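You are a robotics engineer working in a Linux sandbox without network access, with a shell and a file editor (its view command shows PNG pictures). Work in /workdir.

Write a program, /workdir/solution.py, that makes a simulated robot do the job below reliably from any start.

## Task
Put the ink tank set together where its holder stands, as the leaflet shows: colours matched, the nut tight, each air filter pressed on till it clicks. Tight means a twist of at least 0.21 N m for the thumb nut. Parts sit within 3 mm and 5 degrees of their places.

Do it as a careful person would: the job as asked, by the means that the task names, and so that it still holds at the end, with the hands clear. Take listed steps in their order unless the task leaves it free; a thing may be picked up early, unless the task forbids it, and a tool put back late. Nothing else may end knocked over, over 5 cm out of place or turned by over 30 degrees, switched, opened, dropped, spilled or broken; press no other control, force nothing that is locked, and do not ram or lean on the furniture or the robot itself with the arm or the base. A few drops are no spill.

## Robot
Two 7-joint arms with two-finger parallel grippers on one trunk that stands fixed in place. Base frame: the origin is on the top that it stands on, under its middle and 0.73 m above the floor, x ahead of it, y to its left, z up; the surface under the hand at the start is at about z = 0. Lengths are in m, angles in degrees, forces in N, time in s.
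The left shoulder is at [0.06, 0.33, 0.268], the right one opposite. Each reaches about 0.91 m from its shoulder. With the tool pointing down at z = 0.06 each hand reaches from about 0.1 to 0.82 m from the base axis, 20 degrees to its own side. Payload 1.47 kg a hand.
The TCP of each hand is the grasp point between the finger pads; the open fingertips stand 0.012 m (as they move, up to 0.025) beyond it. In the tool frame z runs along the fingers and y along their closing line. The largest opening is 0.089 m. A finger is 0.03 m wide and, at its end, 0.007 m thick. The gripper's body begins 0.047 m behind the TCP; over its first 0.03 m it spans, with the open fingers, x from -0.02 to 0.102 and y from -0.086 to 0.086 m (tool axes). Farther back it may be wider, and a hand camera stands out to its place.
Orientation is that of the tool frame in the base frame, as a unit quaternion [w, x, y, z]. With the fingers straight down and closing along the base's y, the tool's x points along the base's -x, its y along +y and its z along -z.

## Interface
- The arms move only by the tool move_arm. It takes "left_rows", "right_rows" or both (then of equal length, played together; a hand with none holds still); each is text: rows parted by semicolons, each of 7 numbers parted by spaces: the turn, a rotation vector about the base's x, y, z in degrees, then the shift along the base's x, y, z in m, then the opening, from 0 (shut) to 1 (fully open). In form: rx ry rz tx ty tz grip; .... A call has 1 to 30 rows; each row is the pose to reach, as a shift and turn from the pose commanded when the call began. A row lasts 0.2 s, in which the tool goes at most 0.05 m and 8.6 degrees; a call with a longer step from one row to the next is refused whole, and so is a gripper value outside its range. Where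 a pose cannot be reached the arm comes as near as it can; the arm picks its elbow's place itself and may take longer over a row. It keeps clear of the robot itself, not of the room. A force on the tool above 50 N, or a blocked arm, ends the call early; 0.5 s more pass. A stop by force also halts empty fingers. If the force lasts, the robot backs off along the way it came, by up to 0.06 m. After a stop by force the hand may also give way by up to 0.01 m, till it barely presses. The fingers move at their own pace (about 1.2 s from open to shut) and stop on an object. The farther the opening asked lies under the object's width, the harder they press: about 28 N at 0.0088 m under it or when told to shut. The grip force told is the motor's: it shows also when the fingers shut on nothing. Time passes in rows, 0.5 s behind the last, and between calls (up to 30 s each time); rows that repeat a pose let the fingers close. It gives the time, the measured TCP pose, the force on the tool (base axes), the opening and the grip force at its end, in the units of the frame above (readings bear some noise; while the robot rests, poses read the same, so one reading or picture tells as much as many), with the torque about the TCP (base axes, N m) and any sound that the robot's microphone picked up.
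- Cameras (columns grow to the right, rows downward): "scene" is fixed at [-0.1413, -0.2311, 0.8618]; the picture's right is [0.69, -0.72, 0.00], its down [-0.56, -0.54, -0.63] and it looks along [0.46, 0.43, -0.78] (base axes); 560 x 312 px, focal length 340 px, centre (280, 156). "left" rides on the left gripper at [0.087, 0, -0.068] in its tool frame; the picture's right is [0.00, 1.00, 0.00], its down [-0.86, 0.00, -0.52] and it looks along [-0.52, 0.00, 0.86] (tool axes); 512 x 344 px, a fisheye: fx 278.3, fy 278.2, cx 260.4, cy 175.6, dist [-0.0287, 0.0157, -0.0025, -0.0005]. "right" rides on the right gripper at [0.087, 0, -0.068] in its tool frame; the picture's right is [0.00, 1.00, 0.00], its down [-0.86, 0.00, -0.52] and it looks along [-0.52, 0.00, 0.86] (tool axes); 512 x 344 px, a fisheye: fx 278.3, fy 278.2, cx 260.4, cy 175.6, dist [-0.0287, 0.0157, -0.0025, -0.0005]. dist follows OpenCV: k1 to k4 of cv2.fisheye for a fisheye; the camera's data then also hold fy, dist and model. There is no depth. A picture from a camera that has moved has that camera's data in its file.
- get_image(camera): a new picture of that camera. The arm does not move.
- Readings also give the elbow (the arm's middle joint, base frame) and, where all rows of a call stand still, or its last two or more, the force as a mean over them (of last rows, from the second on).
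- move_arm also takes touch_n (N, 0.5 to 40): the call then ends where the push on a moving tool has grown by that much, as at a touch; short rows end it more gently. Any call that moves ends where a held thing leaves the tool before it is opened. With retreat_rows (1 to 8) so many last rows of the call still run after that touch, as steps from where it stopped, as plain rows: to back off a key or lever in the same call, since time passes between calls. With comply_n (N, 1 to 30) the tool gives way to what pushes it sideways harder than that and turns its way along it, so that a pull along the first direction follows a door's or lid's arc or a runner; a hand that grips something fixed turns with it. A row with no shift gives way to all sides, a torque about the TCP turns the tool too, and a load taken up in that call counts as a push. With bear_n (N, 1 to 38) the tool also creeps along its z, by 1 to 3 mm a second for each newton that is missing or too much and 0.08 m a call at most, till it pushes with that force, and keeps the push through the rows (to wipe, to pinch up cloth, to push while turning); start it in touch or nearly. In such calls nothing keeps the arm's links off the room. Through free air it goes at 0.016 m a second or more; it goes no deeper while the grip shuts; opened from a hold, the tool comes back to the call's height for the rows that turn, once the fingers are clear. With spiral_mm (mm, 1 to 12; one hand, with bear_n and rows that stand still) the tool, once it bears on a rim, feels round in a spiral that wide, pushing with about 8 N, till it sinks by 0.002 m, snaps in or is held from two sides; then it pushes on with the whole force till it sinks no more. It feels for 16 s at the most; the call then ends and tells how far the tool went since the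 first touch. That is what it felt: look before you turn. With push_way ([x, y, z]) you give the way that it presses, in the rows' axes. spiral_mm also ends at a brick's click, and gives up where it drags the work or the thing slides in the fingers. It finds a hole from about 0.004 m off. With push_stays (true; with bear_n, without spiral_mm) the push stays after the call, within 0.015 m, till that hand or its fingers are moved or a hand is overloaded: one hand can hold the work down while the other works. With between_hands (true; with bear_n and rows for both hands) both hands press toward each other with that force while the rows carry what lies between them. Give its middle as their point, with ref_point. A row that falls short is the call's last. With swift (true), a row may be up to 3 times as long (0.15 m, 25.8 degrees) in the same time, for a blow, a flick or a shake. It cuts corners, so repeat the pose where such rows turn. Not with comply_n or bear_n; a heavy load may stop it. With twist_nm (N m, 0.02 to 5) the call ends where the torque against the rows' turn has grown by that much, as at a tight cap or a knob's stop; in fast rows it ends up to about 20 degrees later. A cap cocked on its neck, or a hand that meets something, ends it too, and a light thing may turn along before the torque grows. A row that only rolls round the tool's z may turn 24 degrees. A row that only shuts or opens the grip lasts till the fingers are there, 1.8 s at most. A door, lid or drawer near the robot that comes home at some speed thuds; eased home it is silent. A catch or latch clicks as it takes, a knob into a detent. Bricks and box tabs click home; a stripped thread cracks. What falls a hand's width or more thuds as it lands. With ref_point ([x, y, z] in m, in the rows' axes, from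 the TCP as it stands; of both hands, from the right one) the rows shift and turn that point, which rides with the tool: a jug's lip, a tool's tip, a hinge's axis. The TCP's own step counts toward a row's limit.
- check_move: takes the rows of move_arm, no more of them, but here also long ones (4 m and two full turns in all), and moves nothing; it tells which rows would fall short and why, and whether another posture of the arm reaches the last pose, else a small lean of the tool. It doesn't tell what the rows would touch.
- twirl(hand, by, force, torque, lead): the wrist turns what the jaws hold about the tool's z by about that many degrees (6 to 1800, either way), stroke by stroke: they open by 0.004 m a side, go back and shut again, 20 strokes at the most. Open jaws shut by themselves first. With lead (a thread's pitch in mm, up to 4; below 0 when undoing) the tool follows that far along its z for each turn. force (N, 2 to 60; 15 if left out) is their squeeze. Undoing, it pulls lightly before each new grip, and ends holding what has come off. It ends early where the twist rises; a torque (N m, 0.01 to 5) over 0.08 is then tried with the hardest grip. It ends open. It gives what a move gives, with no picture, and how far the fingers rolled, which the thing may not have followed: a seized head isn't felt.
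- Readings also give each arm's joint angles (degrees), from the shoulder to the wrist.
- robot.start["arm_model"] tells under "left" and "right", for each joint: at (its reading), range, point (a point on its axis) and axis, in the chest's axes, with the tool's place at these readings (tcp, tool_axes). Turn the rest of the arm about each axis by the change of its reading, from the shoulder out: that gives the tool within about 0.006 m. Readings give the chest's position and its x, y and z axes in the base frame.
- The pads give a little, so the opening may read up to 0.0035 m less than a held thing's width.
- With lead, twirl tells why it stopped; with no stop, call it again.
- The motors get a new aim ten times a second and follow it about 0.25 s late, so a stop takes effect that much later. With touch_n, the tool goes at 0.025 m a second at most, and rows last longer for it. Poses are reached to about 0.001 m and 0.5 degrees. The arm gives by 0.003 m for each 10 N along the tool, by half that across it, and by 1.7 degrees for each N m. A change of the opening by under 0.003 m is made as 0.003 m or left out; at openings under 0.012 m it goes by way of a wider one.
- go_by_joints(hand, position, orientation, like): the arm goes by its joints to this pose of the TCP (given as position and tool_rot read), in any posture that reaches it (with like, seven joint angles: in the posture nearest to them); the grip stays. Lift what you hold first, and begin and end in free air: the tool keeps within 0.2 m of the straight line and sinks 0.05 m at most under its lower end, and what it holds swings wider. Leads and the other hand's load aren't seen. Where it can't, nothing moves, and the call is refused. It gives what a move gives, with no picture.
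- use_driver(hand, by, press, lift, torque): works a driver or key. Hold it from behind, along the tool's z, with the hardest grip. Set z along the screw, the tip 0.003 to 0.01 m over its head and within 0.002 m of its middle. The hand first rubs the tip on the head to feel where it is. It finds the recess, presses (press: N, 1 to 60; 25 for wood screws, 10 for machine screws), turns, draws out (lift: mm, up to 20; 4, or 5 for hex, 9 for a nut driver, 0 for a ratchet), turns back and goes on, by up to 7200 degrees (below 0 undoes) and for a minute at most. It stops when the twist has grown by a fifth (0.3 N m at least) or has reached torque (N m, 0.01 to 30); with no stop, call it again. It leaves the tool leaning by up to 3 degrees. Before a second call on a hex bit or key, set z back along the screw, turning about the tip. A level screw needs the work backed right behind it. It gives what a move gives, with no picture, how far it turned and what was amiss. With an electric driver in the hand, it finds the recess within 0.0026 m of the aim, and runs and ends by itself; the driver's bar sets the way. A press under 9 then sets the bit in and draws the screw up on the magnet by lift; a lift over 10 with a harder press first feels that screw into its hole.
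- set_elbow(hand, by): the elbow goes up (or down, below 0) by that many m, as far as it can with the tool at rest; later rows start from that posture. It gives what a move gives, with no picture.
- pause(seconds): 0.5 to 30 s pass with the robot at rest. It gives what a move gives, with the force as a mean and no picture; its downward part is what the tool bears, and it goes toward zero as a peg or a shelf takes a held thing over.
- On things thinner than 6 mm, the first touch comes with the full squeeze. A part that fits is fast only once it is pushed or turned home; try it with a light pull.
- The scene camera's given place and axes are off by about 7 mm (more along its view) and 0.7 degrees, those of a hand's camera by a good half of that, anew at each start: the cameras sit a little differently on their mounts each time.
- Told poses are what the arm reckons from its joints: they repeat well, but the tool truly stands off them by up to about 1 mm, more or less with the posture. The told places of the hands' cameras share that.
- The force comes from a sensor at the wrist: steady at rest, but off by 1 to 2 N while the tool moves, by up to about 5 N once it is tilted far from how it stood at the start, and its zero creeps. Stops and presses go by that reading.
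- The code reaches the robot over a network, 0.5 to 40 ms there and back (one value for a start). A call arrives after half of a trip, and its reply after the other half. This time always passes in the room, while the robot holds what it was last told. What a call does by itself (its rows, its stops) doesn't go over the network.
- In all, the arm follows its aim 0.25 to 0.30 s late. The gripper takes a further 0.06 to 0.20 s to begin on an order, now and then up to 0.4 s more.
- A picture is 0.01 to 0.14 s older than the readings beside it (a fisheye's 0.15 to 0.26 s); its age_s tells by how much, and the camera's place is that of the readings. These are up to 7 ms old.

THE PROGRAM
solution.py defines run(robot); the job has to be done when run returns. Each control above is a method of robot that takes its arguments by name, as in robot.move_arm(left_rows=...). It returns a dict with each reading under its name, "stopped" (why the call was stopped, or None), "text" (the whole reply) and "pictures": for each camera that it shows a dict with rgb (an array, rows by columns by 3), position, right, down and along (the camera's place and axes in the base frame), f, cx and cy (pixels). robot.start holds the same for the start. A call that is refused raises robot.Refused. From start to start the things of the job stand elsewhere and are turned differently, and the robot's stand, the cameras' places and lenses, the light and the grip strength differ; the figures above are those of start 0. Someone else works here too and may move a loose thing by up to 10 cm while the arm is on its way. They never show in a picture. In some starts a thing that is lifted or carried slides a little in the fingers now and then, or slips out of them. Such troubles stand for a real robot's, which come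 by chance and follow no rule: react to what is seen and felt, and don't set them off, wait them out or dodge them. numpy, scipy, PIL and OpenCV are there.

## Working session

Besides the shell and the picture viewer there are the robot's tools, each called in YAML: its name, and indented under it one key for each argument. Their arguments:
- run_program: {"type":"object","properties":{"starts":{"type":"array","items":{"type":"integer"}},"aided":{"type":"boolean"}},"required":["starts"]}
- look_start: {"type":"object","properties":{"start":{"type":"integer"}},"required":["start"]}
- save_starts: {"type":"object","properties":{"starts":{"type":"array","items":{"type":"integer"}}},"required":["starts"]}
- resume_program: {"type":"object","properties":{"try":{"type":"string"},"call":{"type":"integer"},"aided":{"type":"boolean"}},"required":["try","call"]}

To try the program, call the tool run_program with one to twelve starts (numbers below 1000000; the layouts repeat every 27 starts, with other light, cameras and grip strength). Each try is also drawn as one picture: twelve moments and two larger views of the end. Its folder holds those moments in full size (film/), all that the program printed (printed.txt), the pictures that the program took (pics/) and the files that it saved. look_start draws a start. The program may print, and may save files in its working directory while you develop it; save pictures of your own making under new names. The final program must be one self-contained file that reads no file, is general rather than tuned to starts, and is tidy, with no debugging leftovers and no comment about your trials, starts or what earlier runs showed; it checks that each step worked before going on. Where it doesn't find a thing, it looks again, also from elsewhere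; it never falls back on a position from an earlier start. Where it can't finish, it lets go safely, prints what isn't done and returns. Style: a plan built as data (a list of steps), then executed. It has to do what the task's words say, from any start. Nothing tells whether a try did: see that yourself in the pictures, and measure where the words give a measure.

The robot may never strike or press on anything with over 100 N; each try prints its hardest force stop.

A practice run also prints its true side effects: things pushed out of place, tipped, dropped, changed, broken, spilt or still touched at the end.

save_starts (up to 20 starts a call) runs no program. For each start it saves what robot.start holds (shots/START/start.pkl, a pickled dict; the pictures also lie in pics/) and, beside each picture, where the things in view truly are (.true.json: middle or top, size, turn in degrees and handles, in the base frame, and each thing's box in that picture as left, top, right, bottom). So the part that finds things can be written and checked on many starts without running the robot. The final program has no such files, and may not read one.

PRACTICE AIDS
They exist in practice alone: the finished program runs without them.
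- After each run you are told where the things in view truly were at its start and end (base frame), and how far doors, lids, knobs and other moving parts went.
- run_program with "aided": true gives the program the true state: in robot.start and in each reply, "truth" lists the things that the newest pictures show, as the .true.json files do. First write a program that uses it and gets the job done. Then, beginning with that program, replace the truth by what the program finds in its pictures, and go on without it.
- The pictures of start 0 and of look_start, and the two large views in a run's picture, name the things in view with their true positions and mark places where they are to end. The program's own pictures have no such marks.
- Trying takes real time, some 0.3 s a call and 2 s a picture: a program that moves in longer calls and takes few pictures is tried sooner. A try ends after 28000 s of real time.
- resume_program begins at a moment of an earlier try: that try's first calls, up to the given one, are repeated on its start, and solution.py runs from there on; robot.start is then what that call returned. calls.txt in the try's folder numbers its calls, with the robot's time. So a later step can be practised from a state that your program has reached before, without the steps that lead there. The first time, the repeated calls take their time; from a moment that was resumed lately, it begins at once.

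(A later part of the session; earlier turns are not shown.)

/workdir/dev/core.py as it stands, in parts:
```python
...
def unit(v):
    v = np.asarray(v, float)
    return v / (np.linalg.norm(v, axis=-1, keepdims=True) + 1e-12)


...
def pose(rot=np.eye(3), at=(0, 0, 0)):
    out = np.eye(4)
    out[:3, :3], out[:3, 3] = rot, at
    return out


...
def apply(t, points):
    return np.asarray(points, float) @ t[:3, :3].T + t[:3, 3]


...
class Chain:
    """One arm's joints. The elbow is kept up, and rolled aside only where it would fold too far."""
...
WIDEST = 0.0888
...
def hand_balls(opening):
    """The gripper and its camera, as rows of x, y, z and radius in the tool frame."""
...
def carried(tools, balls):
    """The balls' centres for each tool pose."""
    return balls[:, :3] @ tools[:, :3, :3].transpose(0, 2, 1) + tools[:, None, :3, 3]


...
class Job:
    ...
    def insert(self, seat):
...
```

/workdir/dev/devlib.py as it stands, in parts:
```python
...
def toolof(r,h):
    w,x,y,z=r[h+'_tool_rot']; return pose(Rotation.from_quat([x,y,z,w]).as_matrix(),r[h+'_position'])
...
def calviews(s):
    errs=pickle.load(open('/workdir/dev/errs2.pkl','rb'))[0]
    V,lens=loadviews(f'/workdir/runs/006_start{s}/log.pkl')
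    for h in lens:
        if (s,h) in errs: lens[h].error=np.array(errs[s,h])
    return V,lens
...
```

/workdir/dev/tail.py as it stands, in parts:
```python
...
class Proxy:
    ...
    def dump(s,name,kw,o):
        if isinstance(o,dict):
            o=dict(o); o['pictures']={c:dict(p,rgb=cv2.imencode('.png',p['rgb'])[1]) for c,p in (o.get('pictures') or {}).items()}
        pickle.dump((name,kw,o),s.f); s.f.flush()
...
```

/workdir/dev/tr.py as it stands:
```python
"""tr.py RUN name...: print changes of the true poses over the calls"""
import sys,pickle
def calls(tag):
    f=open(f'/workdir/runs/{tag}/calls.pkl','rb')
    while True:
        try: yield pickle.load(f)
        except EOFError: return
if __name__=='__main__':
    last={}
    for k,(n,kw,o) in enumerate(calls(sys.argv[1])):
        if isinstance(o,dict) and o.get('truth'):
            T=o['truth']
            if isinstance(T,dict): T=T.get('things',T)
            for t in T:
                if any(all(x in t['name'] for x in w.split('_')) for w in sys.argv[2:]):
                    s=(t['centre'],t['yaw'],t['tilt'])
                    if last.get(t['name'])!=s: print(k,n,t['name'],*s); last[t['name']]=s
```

```bash
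cd /workdir/dev; cat > /tmp/r2.py <<'E'
import sys,re; sys.path.insert(0,'/workdir/dev')
from devlib import *
from tr import calls
from scipy.optimize import least_squares
L=pickle.load(open('/workdir/runs/014_start0/self.pkl','rb'))
T=[];lab=[]
for e in L:
    m=re.search(r'\(row (\d+): ([^;]*); short by ([\d.]+) m and ([\d.]+)',e['text'])
    if m and 'body' in m[2] and e['op']<.05 and e['ldir']!=0 or (m and 'body' in m[2] and e['op']<.05 and e['lean']==0):
        p=e['P'][int(m[1])-1]; d=unit((p-[0.06,0.33,0])*[1,1,0]); T.append(pose(e['R'],p+d*float(m[3]))); lab.append((e['phi'],e['lean'],e['ldir'],e['side'],e['z']))
for tag in ('013_start28','013_start44'):
    for k,(n,kw,o) in enumerate(calls(tag)):
        if n=='start': st=o
        if isinstance(o,dict) and 'would meet' in o.get('text',''): T.append(toolof(o,'left')); lab.append((tag,k))
T=np.array(T); base=Chain(st,'left').shoulder; print(base)
def ax(P): return np.linalg.norm(P[...,:2]-base[:2],axis=-1)
hb=hand_balls(WIDEST); D=ax(carried(T,hb))-hb[:,3]
for l,d in zip(lab,D): print(l,'%.3f'%d.min(),hb[d.argmin()],end=' ;' if lab.index(l)%2==0 else '\n')
pickle.dump((T,lab),open('/tmp/selfT.pkl','wb'))
E
python /tmp/r2.py
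```

```text
[0.0601 0.3299 0.2679]
(25, 0, 0, 0, 0.12) 0.060 [-0.044  0.    -0.093  0.021] ;(25, 0, 0, 90, 0.12) 0.068 [ 0.      0.0737 -0.0639  0.014 ]
(25, 20, 180, 180, 0.03) 0.067 [-0.044  0.    -0.093  0.021] ;(25, 20, 180, 180, 0.07) 0.066 [-0.044  0.    -0.093  0.021]
(25, 20, 180, 180, 0.12) 0.059 [-0.044  0.    -0.093  0.021] ;(25, 40, 180, 180, 0.03) 0.082 [-0.015  -0.0444  0.0121  0.    ]
(25, 40, 180, 180, 0.07) 0.083 [-0.015  -0.0444  0.0121  0.    ] ;(25, 40, 180, 180, 0.12) 0.071 [-0.015  -0.0444  0.0121  0.    ]
(25, 40, 90, 0, 0.03) 0.082 [ 0.     -0.0737 -0.0639  0.014 ] ;(25, 40, 90, 0, 0.07) 0.070 [ 0.     -0.0737 -0.0639  0.014 ]
(25, 40, 90, 0, 0.12) 0.069 [ 0.     -0.0737 -0.0639  0.014 ] ;(25, 40, -90, 0, 0.03) 0.075 [ 0.      0.0737 -0.0639  0.014 ]
(25, 40, -90, 0, 0.07) 0.069 [ 0.      0.0737 -0.0639  0.014 ] ;(25, 40, -90, 0, 0.12) 0.069 [ 0.      0.0737 -0.0639  0.014 ]
(25, 40, 135, 0, 0.03) 0.082 [ 0.015  -0.0514  0.0121  0.    ] ;(25, 40, 135, 0, 0.07) 0.083 [ 0.015  -0.0514  0.0121  0.    ]
(25, 40, 135, 0, 0.12) 0.073 [ 0.015  -0.0514  0.0121  0.    ] ;(25, 60, -90, 0, 0.03) 0.075 [ 0.      0.0737 -0.0639  0.014 ]
(25, 60, -90, 0, 0.07) 0.074 [ 0.      0.0737 -0.0639  0.014 ] ;(25, 60, -90, 0, 0.12) 0.071 [ 0.      0.0737 -0.0639  0.014 ]
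(25, 20, 180, 90, 0.03) 0.077 [ 0.     -0.0737 -0.0639  0.014 ] ;(25, 20, 180, 90, 0.07) 0.077 [ 0.     -0.0737 -0.0639  0.014 ]
(25, 20, 180, 90, 0.12) 0.068 [ 0.     -0.0737 -0.0639  0.014 ] ;(85, 0, 0, 0, 0.12) 0.060 [-0.044  0.    -0.093  0.021]
(85, 0, 0, 90, 0.12) 0.066 [ 0.      0.0737 -0.0639  0.014 ] ;(85, 20, 180, 180, 0.03) 0.060 [-0.044  0.    -0.093  0.021]
(85, 20, 180, 180, 0.07) 0.059 [-0.044  0.    -0.093  0.021] ;(85, 20, 180, 180, 0.12) 0.059 [-0.044  0.    -0.093  0.021]
(85, 40, 180, 180, 0.03) 0.075 [-0.015   0.0444  0.0121  0.    ] ;(85, 40, 180, 180, 0.07) 0.077 [-0.015   0.0444  0.0121  0.    ]
(85, 40, 180, 180, 0.12) 0.072 [-0.015   0.0444  0.0121  0.    ] ;(85, 40, 90, 0, 0.03) 0.075 [ 0.     -0.0737 -0.0639  0.014 ]
(85, 40, 90, 0, 0.07) 0.069 [ 0.     -0.0737 -0.0639  0.014 ] ;(85, 40, 90, 0, 0.12) 0.067 [ 0.     -0.0737 -0.0639  0.014 ]
(85, 40, -90, 0, 0.03) 0.071 [ 0.      0.0737 -0.0639  0.014 ] ;(85, 40, -90, 0, 0.07) 0.062 [ 0.      0.0737 -0.0639  0.014 ]
(85, 40, -90, 0, 0.12) 0.065 [ 0.      0.0737 -0.0639  0.014 ] ;(85, 40, 135, 0, 0.03) 0.071 [ 0.015  -0.0514  0.0121  0.    ]
(85, 40, 135, 0, 0.07) 0.073 [ 0.015  -0.0514  0.0121  0.    ] ;(85, 40, 135, 0, 0.12) 0.069 [ 0.015  -0.0514  0.0121  0.    ]
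(85, 60, -90, 0, 0.03) 0.075 [ 0.      0.0737 -0.0639  0.014 ] ;(85, 60, -90, 0, 0.07) 0.072 [ 0.      0.0737 -0.0639  0.014 ]
(85, 60, -90, 0, 0.12) 0.064 [ 0.      0.0737 -0.0639  0.014 ] ;(85, 20, 180, 90, 0.03) 0.064 [ 0.     -0.0737 -0.0639  0.014 ]
(85, 20, 180, 90, 0.07) 0.064 [ 0.     -0.0737 -0.0639  0.014 ] ;(85, 20, 180, 90, 0.12) 0.066 [ 0.     -0.0737 -0.0639  0.014 ]
('013_start28', 107) 0.072 [-0.015   0.0514  0.0121  0.    ] ;('013_start28', 126) 0.072 [-0.015   0.0514  0.0121  0.    ]
('013_start28', 142) 0.072 [ 0.015  -0.0514  0.0121  0.    ] ;('013_start28', 249) 0.072 [ 0.015  -0.0514  0.0121  0.    ]
('013_start44', 88) 0.056 [0.015  0.0574 0.0021 0.    ] ;('013_start44', 91) 0.056 [0.015  0.0574 0.0021 0.    ]
('013_start44', 92) 0.056 [0.015  0.0574 0.0021 0.    ] ;('013_start44', 107) 0.055 [-0.015  -0.0574  0.0021  0.    ]
('013_start44', 111) 0.055 [-0.015  -0.0574  0.0021  0.    ] ;('013_start44', 130) 0.059 [-0.015   0.0574  0.0021  0.    ]
('013_start44', 149) 0.060 [ 0.015  -0.0574  0.0021  0.    ] ;('013_start44', 168) 0.056 [ 0.015  -0.0574  0.0021  0.    ]
('013_start44', 187) 0.055 [-0.015   0.0574  0.0021  0.    ] ;
```

```bash
cd /workdir/dev; cat > /tmp/r3.py <<'E'
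import sys,re; sys.path.insert(0,'/workdir/dev')
from devlib import *
from scipy.optimize import least_squares
T,lab=pickle.load(open('/tmp/selfT.pkl','rb')); base=np.array([.06,.33])
for mode in ('actual','widest'):
  P=[];R=[];K=[]
  for t,l in zip(T,lab):
    hb=hand_balls(0.0465 if isinstance(l[0],str) and mode=='actual' else WIDEST); P.append(apply(t,hb[:,:3])); R.append(hb[:,3])
  P=np.array(P);R=np.array(R); kind=np.where(hb[:,3]==0,0,np.where(np.abs(hb[:,1])>.05,1,2))
  def D(x):
    return np.linalg.norm(P[...,:2]-base-x[:2],axis=-1)-R-(x[2]-x[3]*np.minimum(P[...,2],.17))+np.array([0,x[4],x[5]])[kind]
  r=least_squares(lambda x:D(x).min(1),[0,0,.075,.05,0,0],loss='soft_l1',f_scale=.002)
  print(mode,r.x,'rms %.4f'%r.fun.std()); print((r.fun*1000).round().astype(int).tolist())
E
python /tmp/r3.py
```

```text
actual [ 0.0017 -0.0048  0.0845  0.0772  0.0016  0.0081] rms 0.0030
[-3, -1, 1, 3, -4, -2, 2, -6, 4, -6, -3, 1, -1, 2, -1, 3, -3, 0, 2, 3, 4, 7, -1, 1, 1, -1, 0, 0, -4, 0, -1, 1, -1, 0, -1, -7, 0, -8, -3, -3, 2, 2, -3, -6, -3, 0, 5, 3, 5, 2, 2, 2, 2, 1, 1, -2, -1, 0, -1]
widest [ 0.0063 -0.0046  0.076   0.0971 -0.0079 -0.0018] rms 0.0043
[-5, -3, -1, 1, -6, 2, 8, 0, 0, -9, -5, -1, -2, 2, 4, 9, 4, -2, 1, 3, 1, 5, -3, 2, 3, -1, 2, 2, 2, 7, 7, -1, -3, 0, 1, -4, 4, 0, 6, 7, 5, 5, 2, -5, -1, 2, 0, -2, 1, -2, -1, -2, -2, -3, -4, -10, -8, -8, -9]
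```

```bash
cd /workdir; cat > dev/ins.py <<'E'
"""ins.py RUNGLOB: table of insertions"""
import re,glob,sys
for f in sorted(glob.glob(f'/workdir/runs/{sys.argv[1]}/log.txt')):
    step=''; ev=[]
    for l in open(f):
        if 'STEP' in l: step=l.split('STEP')[1].split()[2:4]; ev=[]
        m=re.search(r"\. move_arm (\{.*?\})? ?\[([^\]]*)\] F \[([^\]]*)\]",l)
        if m:
            p=[float(x) for x in m[2].split()]; o=m[1] or ''
            ev.append(('S' if 'spiral' in o else 'T' if 'touch' in o and 'changed by' in l else '-',p,l))
        m=re.search(r'lowered (\w+) off \[([^\]]*)\] rest (\S+)',l)
        if m and (len(sys.argv)<3 or step[1] in sys.argv[2:]):
            off=[float(x) for x in m[2].split()]; end=ev[-1][1]; k=max(i for i,e in enumerate(ev) if e[0]=='-' and e[1][2]>end[2]+8) if any(e[0]=='-' and e[1][2]>end[2]+8 for e in ev) else 0
            s=' '.join('%s(%.1f,%.1f,%.1f)'%(e[0],*[a-b+c for a,b,c in zip(e[1],end,off)]) for e in ev[k:] if e[0]!='-')
            print(f.split('/')[-2][9:],step[0][0]+step[1][0],m[1][0],s[:150]); ev=[]
E
python dev/ins.py '013*' nut filter
```

```text
28 tn T T(-0.4,-0.5,5.0) S(-0.4,-0.3,5.0) T(-0.3,-0.3,5.0)
28 cf T T(0.6,-0.5,-0.1) S(0.6,0.2,-0.2) T(0.7,0.1,-0.2)
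28 mf T T(0.1,-0.4,5.8) S(0.3,0.8,0.4) T(0.4,0.5,0.4)
28 yf T T(-0.1,-0.5,-0.5) S(0.5,-0.0,-0.3) T(0.6,-0.3,-0.3)
29 tn F T(-0.4,0.4,4.6) S(-1.7,1.2,4.5) T(-1.6,1.2,4.5) S(-1.4,1.1,4.4) T(-1.6,0.8,4.3)
29 tn T T(0.5,-1.0,11.2) S(-0.8,0.0,5.8) T(-0.7,0.0,5.8)
29 cf T T(1.2,-0.3,0.7) S(-0.1,-0.3,1.3) T(0.7,0.5,0.5)
29 mf T T(0.4,0.6,0.3) S(-0.3,-0.8,0.4) T(-0.1,-0.8,0.4)
29 yf T T(0.3,-0.2,5.7) S(0.2,0.5,-0.0)
29 bf T T(0.1,0.8,4.9) S(0.0,-0.9,-0.6) T(0.2,-1.0,-0.6)
31 tn F T(-0.6,1.1,10.3) S(-1.7,0.3,4.5) T(-1.3,0.4,4.5) S(-3.0,-0.6,4.6)
31 tn T T(0.5,-0.8,5.2) S(-0.0,-0.8,5.2) T(0.7,-0.4,5.1) S(-0.4,-0.8,5.3) T(-0.2,-1.0,5.3)
31 cf T T(0.5,-0.6,5.5) S(-0.0,0.8,-0.6)
31 mf T T(0.4,0.1,-0.2) S(0.2,-1.1,-0.3)
31 yf T T(-0.5,-0.6,0.2) S(-0.1,-0.3,0.1) T(0.4,-0.3,0.1)
31 bf T T(-0.3,0.2,5.3) S(-0.3,-1.5,-0.7) T(-0.1,-1.5,-0.7)
32 tn F T(0.5,-1.2,10.7) S(-1.1,-0.5,5.4) T(-1.1,-0.6,5.4) S(-2.2,-0.1,5.1) T(-2.1,-0.2,5.1)
32 tn T T(0.2,-0.9,5.7) S(0.2,-0.7,5.6) T(0.2,-0.7,5.6)
32 cf F T(0.2,-0.5,1.0) S(0.9,1.5,0.4) T(0.9,1.3,0.4) S(2.6,2.6,0.8) T(0.8,1.9,0.6)
32 cf F T(0.7,-0.6,-0.5) S(-0.9,-1.5,-0.5) S(0.2,-1.4,-0.8)
32 cf T T(-0.3,0.8,0.8) S(-0.4,2.8,0.3) T(-1.0,2.4,0.7) S(0.8,-3.1,0.7) T(1.5,-2.2,0.6)
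32 mf T T(0.4,-0.0,0.1) S(0.2,4.1,0.2) S(0.4,-2.9,0.3) T(0.6,-2.9,0.3)
32 yf F T(0.5,-0.6,5.3) S(-2.5,2.1,-0.0) S(-2.4,3.4,-0.0)
32 yf F T(0.6,0.5,5.5) S(-1.0,2.4,-0.2) S(0.1,-1.9,-0.3)
32 yf T T(0.2,-0.3,6.8) S(0.5,0.1,1.1) T(0.8,-0.4,1.0)
32 bf F T(-0.6,0.4,-0.4) S(-2.0,2.9,-0.2) S(0.2,3.1,-0.5)
32 bf F T(0.3,-0.8,4.8) S(-2.4,2.9,0.2) S(-2.2,-0.7,-0.3)
32 bf T T(-0.0,-1.3,6.4) S(-0.2,-2.8,0.8) T(-0.1,-3.2,0.9)
33 tn T T(0.2,-0.2,5.3) S(0.3,-0.1,5.3) T(0.3,-0.1,5.3)
33 cf T T(0.3,0.4,0.6) S(0.5,-2.4,0.8) T(0.8,-2.3,0.7)
33 mf T T(0.3,-0.2,0.6) S(-1.7,0.5,0.8) T(-0.9,0.2,0.6)
33 yf T T(0.5,-0.9,0.5) S(-2.0,-1.2,0.6) T(-0.8,-1.2,0.5)
33 bf T T(0.8,-0.3,0.3) S(0.3,-0.0,0.4) T(0.6,-0.2,0.4)
35 tn T T(-0.4,0.2,10.2) S(-0.6,0.4,5.1) T(-0.6,-0.1,5.1) S(-0.6,0.1,5.1) T(-0.6,0.1,5.1)
35 cf F T(0.6,-0.3,-0.4) S(-1.3,0.4,-0.8) S(-0.4,3.3,-0.5)
35 cf T T(0.1,0.5,5.3) S(0.8,3.6,-0.4) T(0.1,2.0,-0.4) S(2.0,-2.7,-0.2)
35 mf T T(0.4,-0.1,5.9) S(0.5,0.1,-0.1) T(0.7,-0.1,-0.1)
35 yf F T(0.0,-0.2,-0.2) S(-1.0,2.1,-0.5) S(-1.5,2.2,-0.6)
35 yf T T(-0.0,-0.0,5.8) S(-0.6,-0.0,-0.2) T(-0.4,-0.3,-0.2)
35 bf F T(0.4,-0.3,-0.6) S(-1.2,1.2,-0.9) S(3.2,1.1,0.0) T(1.3,0.9,-0.3)
35 bf F S(-1.6,1.4,-1.2) S(-3.1,-1.3,-1.2)
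35 bf T T(0.5,-0.1,5.5) S(0.2,-0.6,0.1) T(0.3,-1.0,0.1)
40 tn T T(0.2,-0.4,6.0) S(0.3,-0.3,6.0) T(0.3,-0.3,6.0)
40 cf T T(1.1,-1.1,5.2) S(0.7,1.5,-0.4)
40 mf T T(0.2,-0.0,5.2) S(0.2,0.3,-0.1) T(0.3,0.4,0.0)
40 yf T T(-0.3,-0.9,0.2) S(0.3,0.3,0.3) T(0.5,0.1,0.3)
40 bf T T(0.4,-0.1,-0.3) S(-0.2,-1.2,-0.1) T(-0.1,-1.2,-0.1)
41 tn T T(0.6,-0.4,6.2) S(0.7,-0.2,6.1) T(0.7,-0.2,6.1)
41 cf T T(0.3,-0.1,5.8) S(0.1,0.1,-0.0)
41 mf T T(0.1,-0.3,5.5) S(-0.9,-2.7,0.6) T(-0.1,-2.7,0.7)
41 yf F T(0.4,-0.5,5.7) S(1.6,2.3,0.3) T(-0.1,2.3,0.4) S(-0.6,1.0,0.3) T(-0.5,1.2,0.1)
41 yf T T(0.3,-0.7,6.6) S(-0.4,-0.3,0.1) T(-0.2,-0.5,0.2)
41 bf F T(0.4,-0.1,0.2) S(-0.3,1.3,-0.0) S(-0.2,2.5,0.1)
41 bf T T(0.5,-0.4,5.3) S(0.4,-1.0,-0.4)
42 tn T T(0.6,0.0,10.2) S(-5.9,3.2,4.4) T(-5.0,3.0,4.4) S(-5.3,2.1,4.6) T(-5.1,2.0,4.6)
42 cf T T(0.6,-0.8,5.2) S(0.3,0.5,0.3) T(0.6,0.3,0.2)
42 mf T T(0.7,-0.2,0.2) S(-0.0,0.5,0.2) T(0.3,0.4,0.2)
42 yf T T(0.2,-1.0,5.4) S(-0.1,-0.5,-0.2)
42 bf T T(0.7,0.1,4.8) S(-0.1,-1.5,-0.8)
43 tn T T(0.2,-0.4,5.4) S(-1.1,0.3,5.1) T(-1.0,0.2,5.1) S(-0.9,0.3,5.1) T(-0.9,0.3,5.1)
43 cf T T(0.6,-0.2,0.2) S(-0.1,0.9,-0.1)
43 mf T T(0.3,0.2,0.0) S(-0.2,-0.3,0.0) T(0.1,-0.5,0.0)
43 yf T T(0.4,-1.2,6.0) S(0.6,0.5,0.6) T(0.8,0.2,0.6)
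43 bf T T(0.4,-0.1,5.3) S(0.3,-0.7,-0.8)
```

```bash
cd /workdir; awk '/STEP tighten/{f=1} /STEP put the cyan filter/{f=0} f' runs/013_start33/log.txt | head -16 | cut -c1-330; echo; awk '/STEP tighten/{f=1} /STEP put the cyan filter/{f=0} f' runs/013_start29/log.txt | head -16 | cut -c1-330; python - <<'E'
import sys; sys.path.insert(0,'dev')
from tr import calls
k=0
for n,kw,o in calls('013_start29'):
    if n=='twirl':
        k+=1
        if k in(1,4): print({a:b for a,b in o.items() if not a.startswith(('left','right','chest','truth','text','pictures'))}); print(o['text'].split('chest axes')[1][50:])
E
```

```text
 350   565 STEP tighten the thumb nut
 353   567   refine pic 86 r 0.131 d [0.4 -0.2 -0.1] rot [ 0.  -0.   0.1] share 0.57
 354   568     . move_arm  [259.6 175.3 173.2] F [-0.1, -0.6, -0.5] op 0.0421   
 355   570     . move_arm {'touch_n': 5.0} [259.7 175.0 153.7] F [0.0, -0.4, -0.5] op 0.0421   
 356   613     . twirl {'by': 720, 'lead': 1.0, 'torque': 0.3, 'force': 20} [259.5 174.8 152.8] F [-0.1, -0.5, -0.2] op 0.044   ['fingers rolled: 720.0']
 357   665     . twirl {'by': 720, 'lead': 1.0, 'torque': 0.3, 'force': 20} [259.6 175.1 152.7] F [-0.3, -0.8, 0.0] op 0.0435   ['fingers rolled: 720.0']
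 358   717     . twirl {'by': 720, 'lead': 1.0, 'torque': 0.3, 'force': 20} [260.3 175.2 153.1] F [-0.3, -0.7, -0.2] op 0.0432   ['fingers rolled: 720.0']
 359   734     . twirl {'by': 720, 'lead': 1.0, 'torque': 0.3, 'force': 20} [260.7 175.1 153.7] F [-0.3, -0.6, 0.0] op 0.0424  the twist at the wrist rose to the torque asked for ['fingers rolled: 42.0']
 360   735     . move_arm  [260.7 175.1 153.7] F [-0.9, 0.8, 0.3] op 0.0284   
 361   737     . move_arm {'twist_nm': 0.25} [260.7 175.1 153.9] F [0.7, -1.5, -0.3] op 0.0284  the torque grew by the amount asked; the commanded pose is now the mea 
 362   738     . move_arm  [260.7 175.1 153.9] F [-0.1, -0.6, -0.2] op 0.0405   
 363   771     . twirl {'by': -360, 'lead': -1.0, 'force': 40} [259.6 175.1 155.0] F [-0.3, -0.9, 0.0] op 0.0424   ['fingers rolled: -360.0']
 364   799     . twirl {'by': 720, 'lead': 1.0, 'torque': 0.3, 'force': 20} [260.5 175.1 155.3] F [-0.3, -0.9, -0.2] op 0.0432  the twist at the wrist rose to the torque asked for ['fingers rolled: 313.0']
 365   800     . move_arm  [260.6 175.1 155.3] F [0.0, -1.1, 0.0] op 0.0284   
 366   802     . move_arm {'twist_nm': 0.25} [260.6 175.1 155.3] F [0.0, -1.0, 0.1] op 0.0284  the torque grew by the amount asked; the commanded pose is now the mea 
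 367   803     . move_arm  [260.5 175.1 155.2] F [-0.2, -0.9, -0.1] op 0.04   

 394   621 STEP tighten the thumb nut
 397   625   refine pic 96 r 0.131 d [-0.6 -0.3 0.1] rot [ 0.   0.  -0.1] share 0.47
 398   626     . move_arm  [253.6 178.9 173.6] F [-0.5, -0.2, -0.1] op 0.0412   
 399   628     . move_arm {'touch_n': 5.0} [252.2 178.9 153.7] F [-0.5, -0.5, 0.0] op 0.0412   
 400   671     . twirl {'by': 720, 'lead': 1.0, 'torque': 0.3, 'force': 20} [252.7 178.3 151.0] F [-0.2, -0.7, -0.2] op 0.044   ['fingers rolled: 720.0']
 401   721     . twirl {'by': 720, 'lead': 1.0, 'torque': 0.3, 'force': 20} [252.5 177.9 149.2] F [-0.3, -0.1, -0.3] op 0.044   ['fingers rolled: 720.0']
 402   776     . twirl {'by': 720, 'lead': 1.0, 'torque': 0.3, 'force': 20} [252.4 178.4 147.6] F [-0.2, -0.8, -0.1] op 0.044   ['fingers rolled: 720.0']
 403   790     . twirl {'by': 720, 'lead': 1.0, 'torque': 0.3, 'force': 20} [252.6 178.9 147.7] F [-0.3, -1.2, 0.2] op 0.044  the twist at the wrist rose to the torque asked for ['fingers rolled: 27.0']
 404   791     . move_arm  [252.6 178.9 147.7] F [0.1, -1.0, 0.1] op 0.0296   
 405   793     . move_arm {'twist_nm': 0.25} [252.6 178.9 147.7] F [0.0, -1.2, -0.1] op 0.0296  the torque grew by the amount asked; the commanded pose is now the mea 
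 406   794     . move_arm  [252.5 178.9 147.6] F [0.0, -1.0, -0.1] op 0.0412   
{'stopped': None, 'clock': 670.8, 'fingers rolled': 720.0, 'strokes': 5}
0]]
fingers rolled: 720.0
strokes: 5
{'stopped': 'the twist at the wrist rose to the torque asked for', 'clock': 789.6, 'fingers rolled': 27.0, 'strokes': 2}
0]]
fingers rolled: 27.0
strokes: 2
stopped: the twist at the wrist rose to the torque asked for
```

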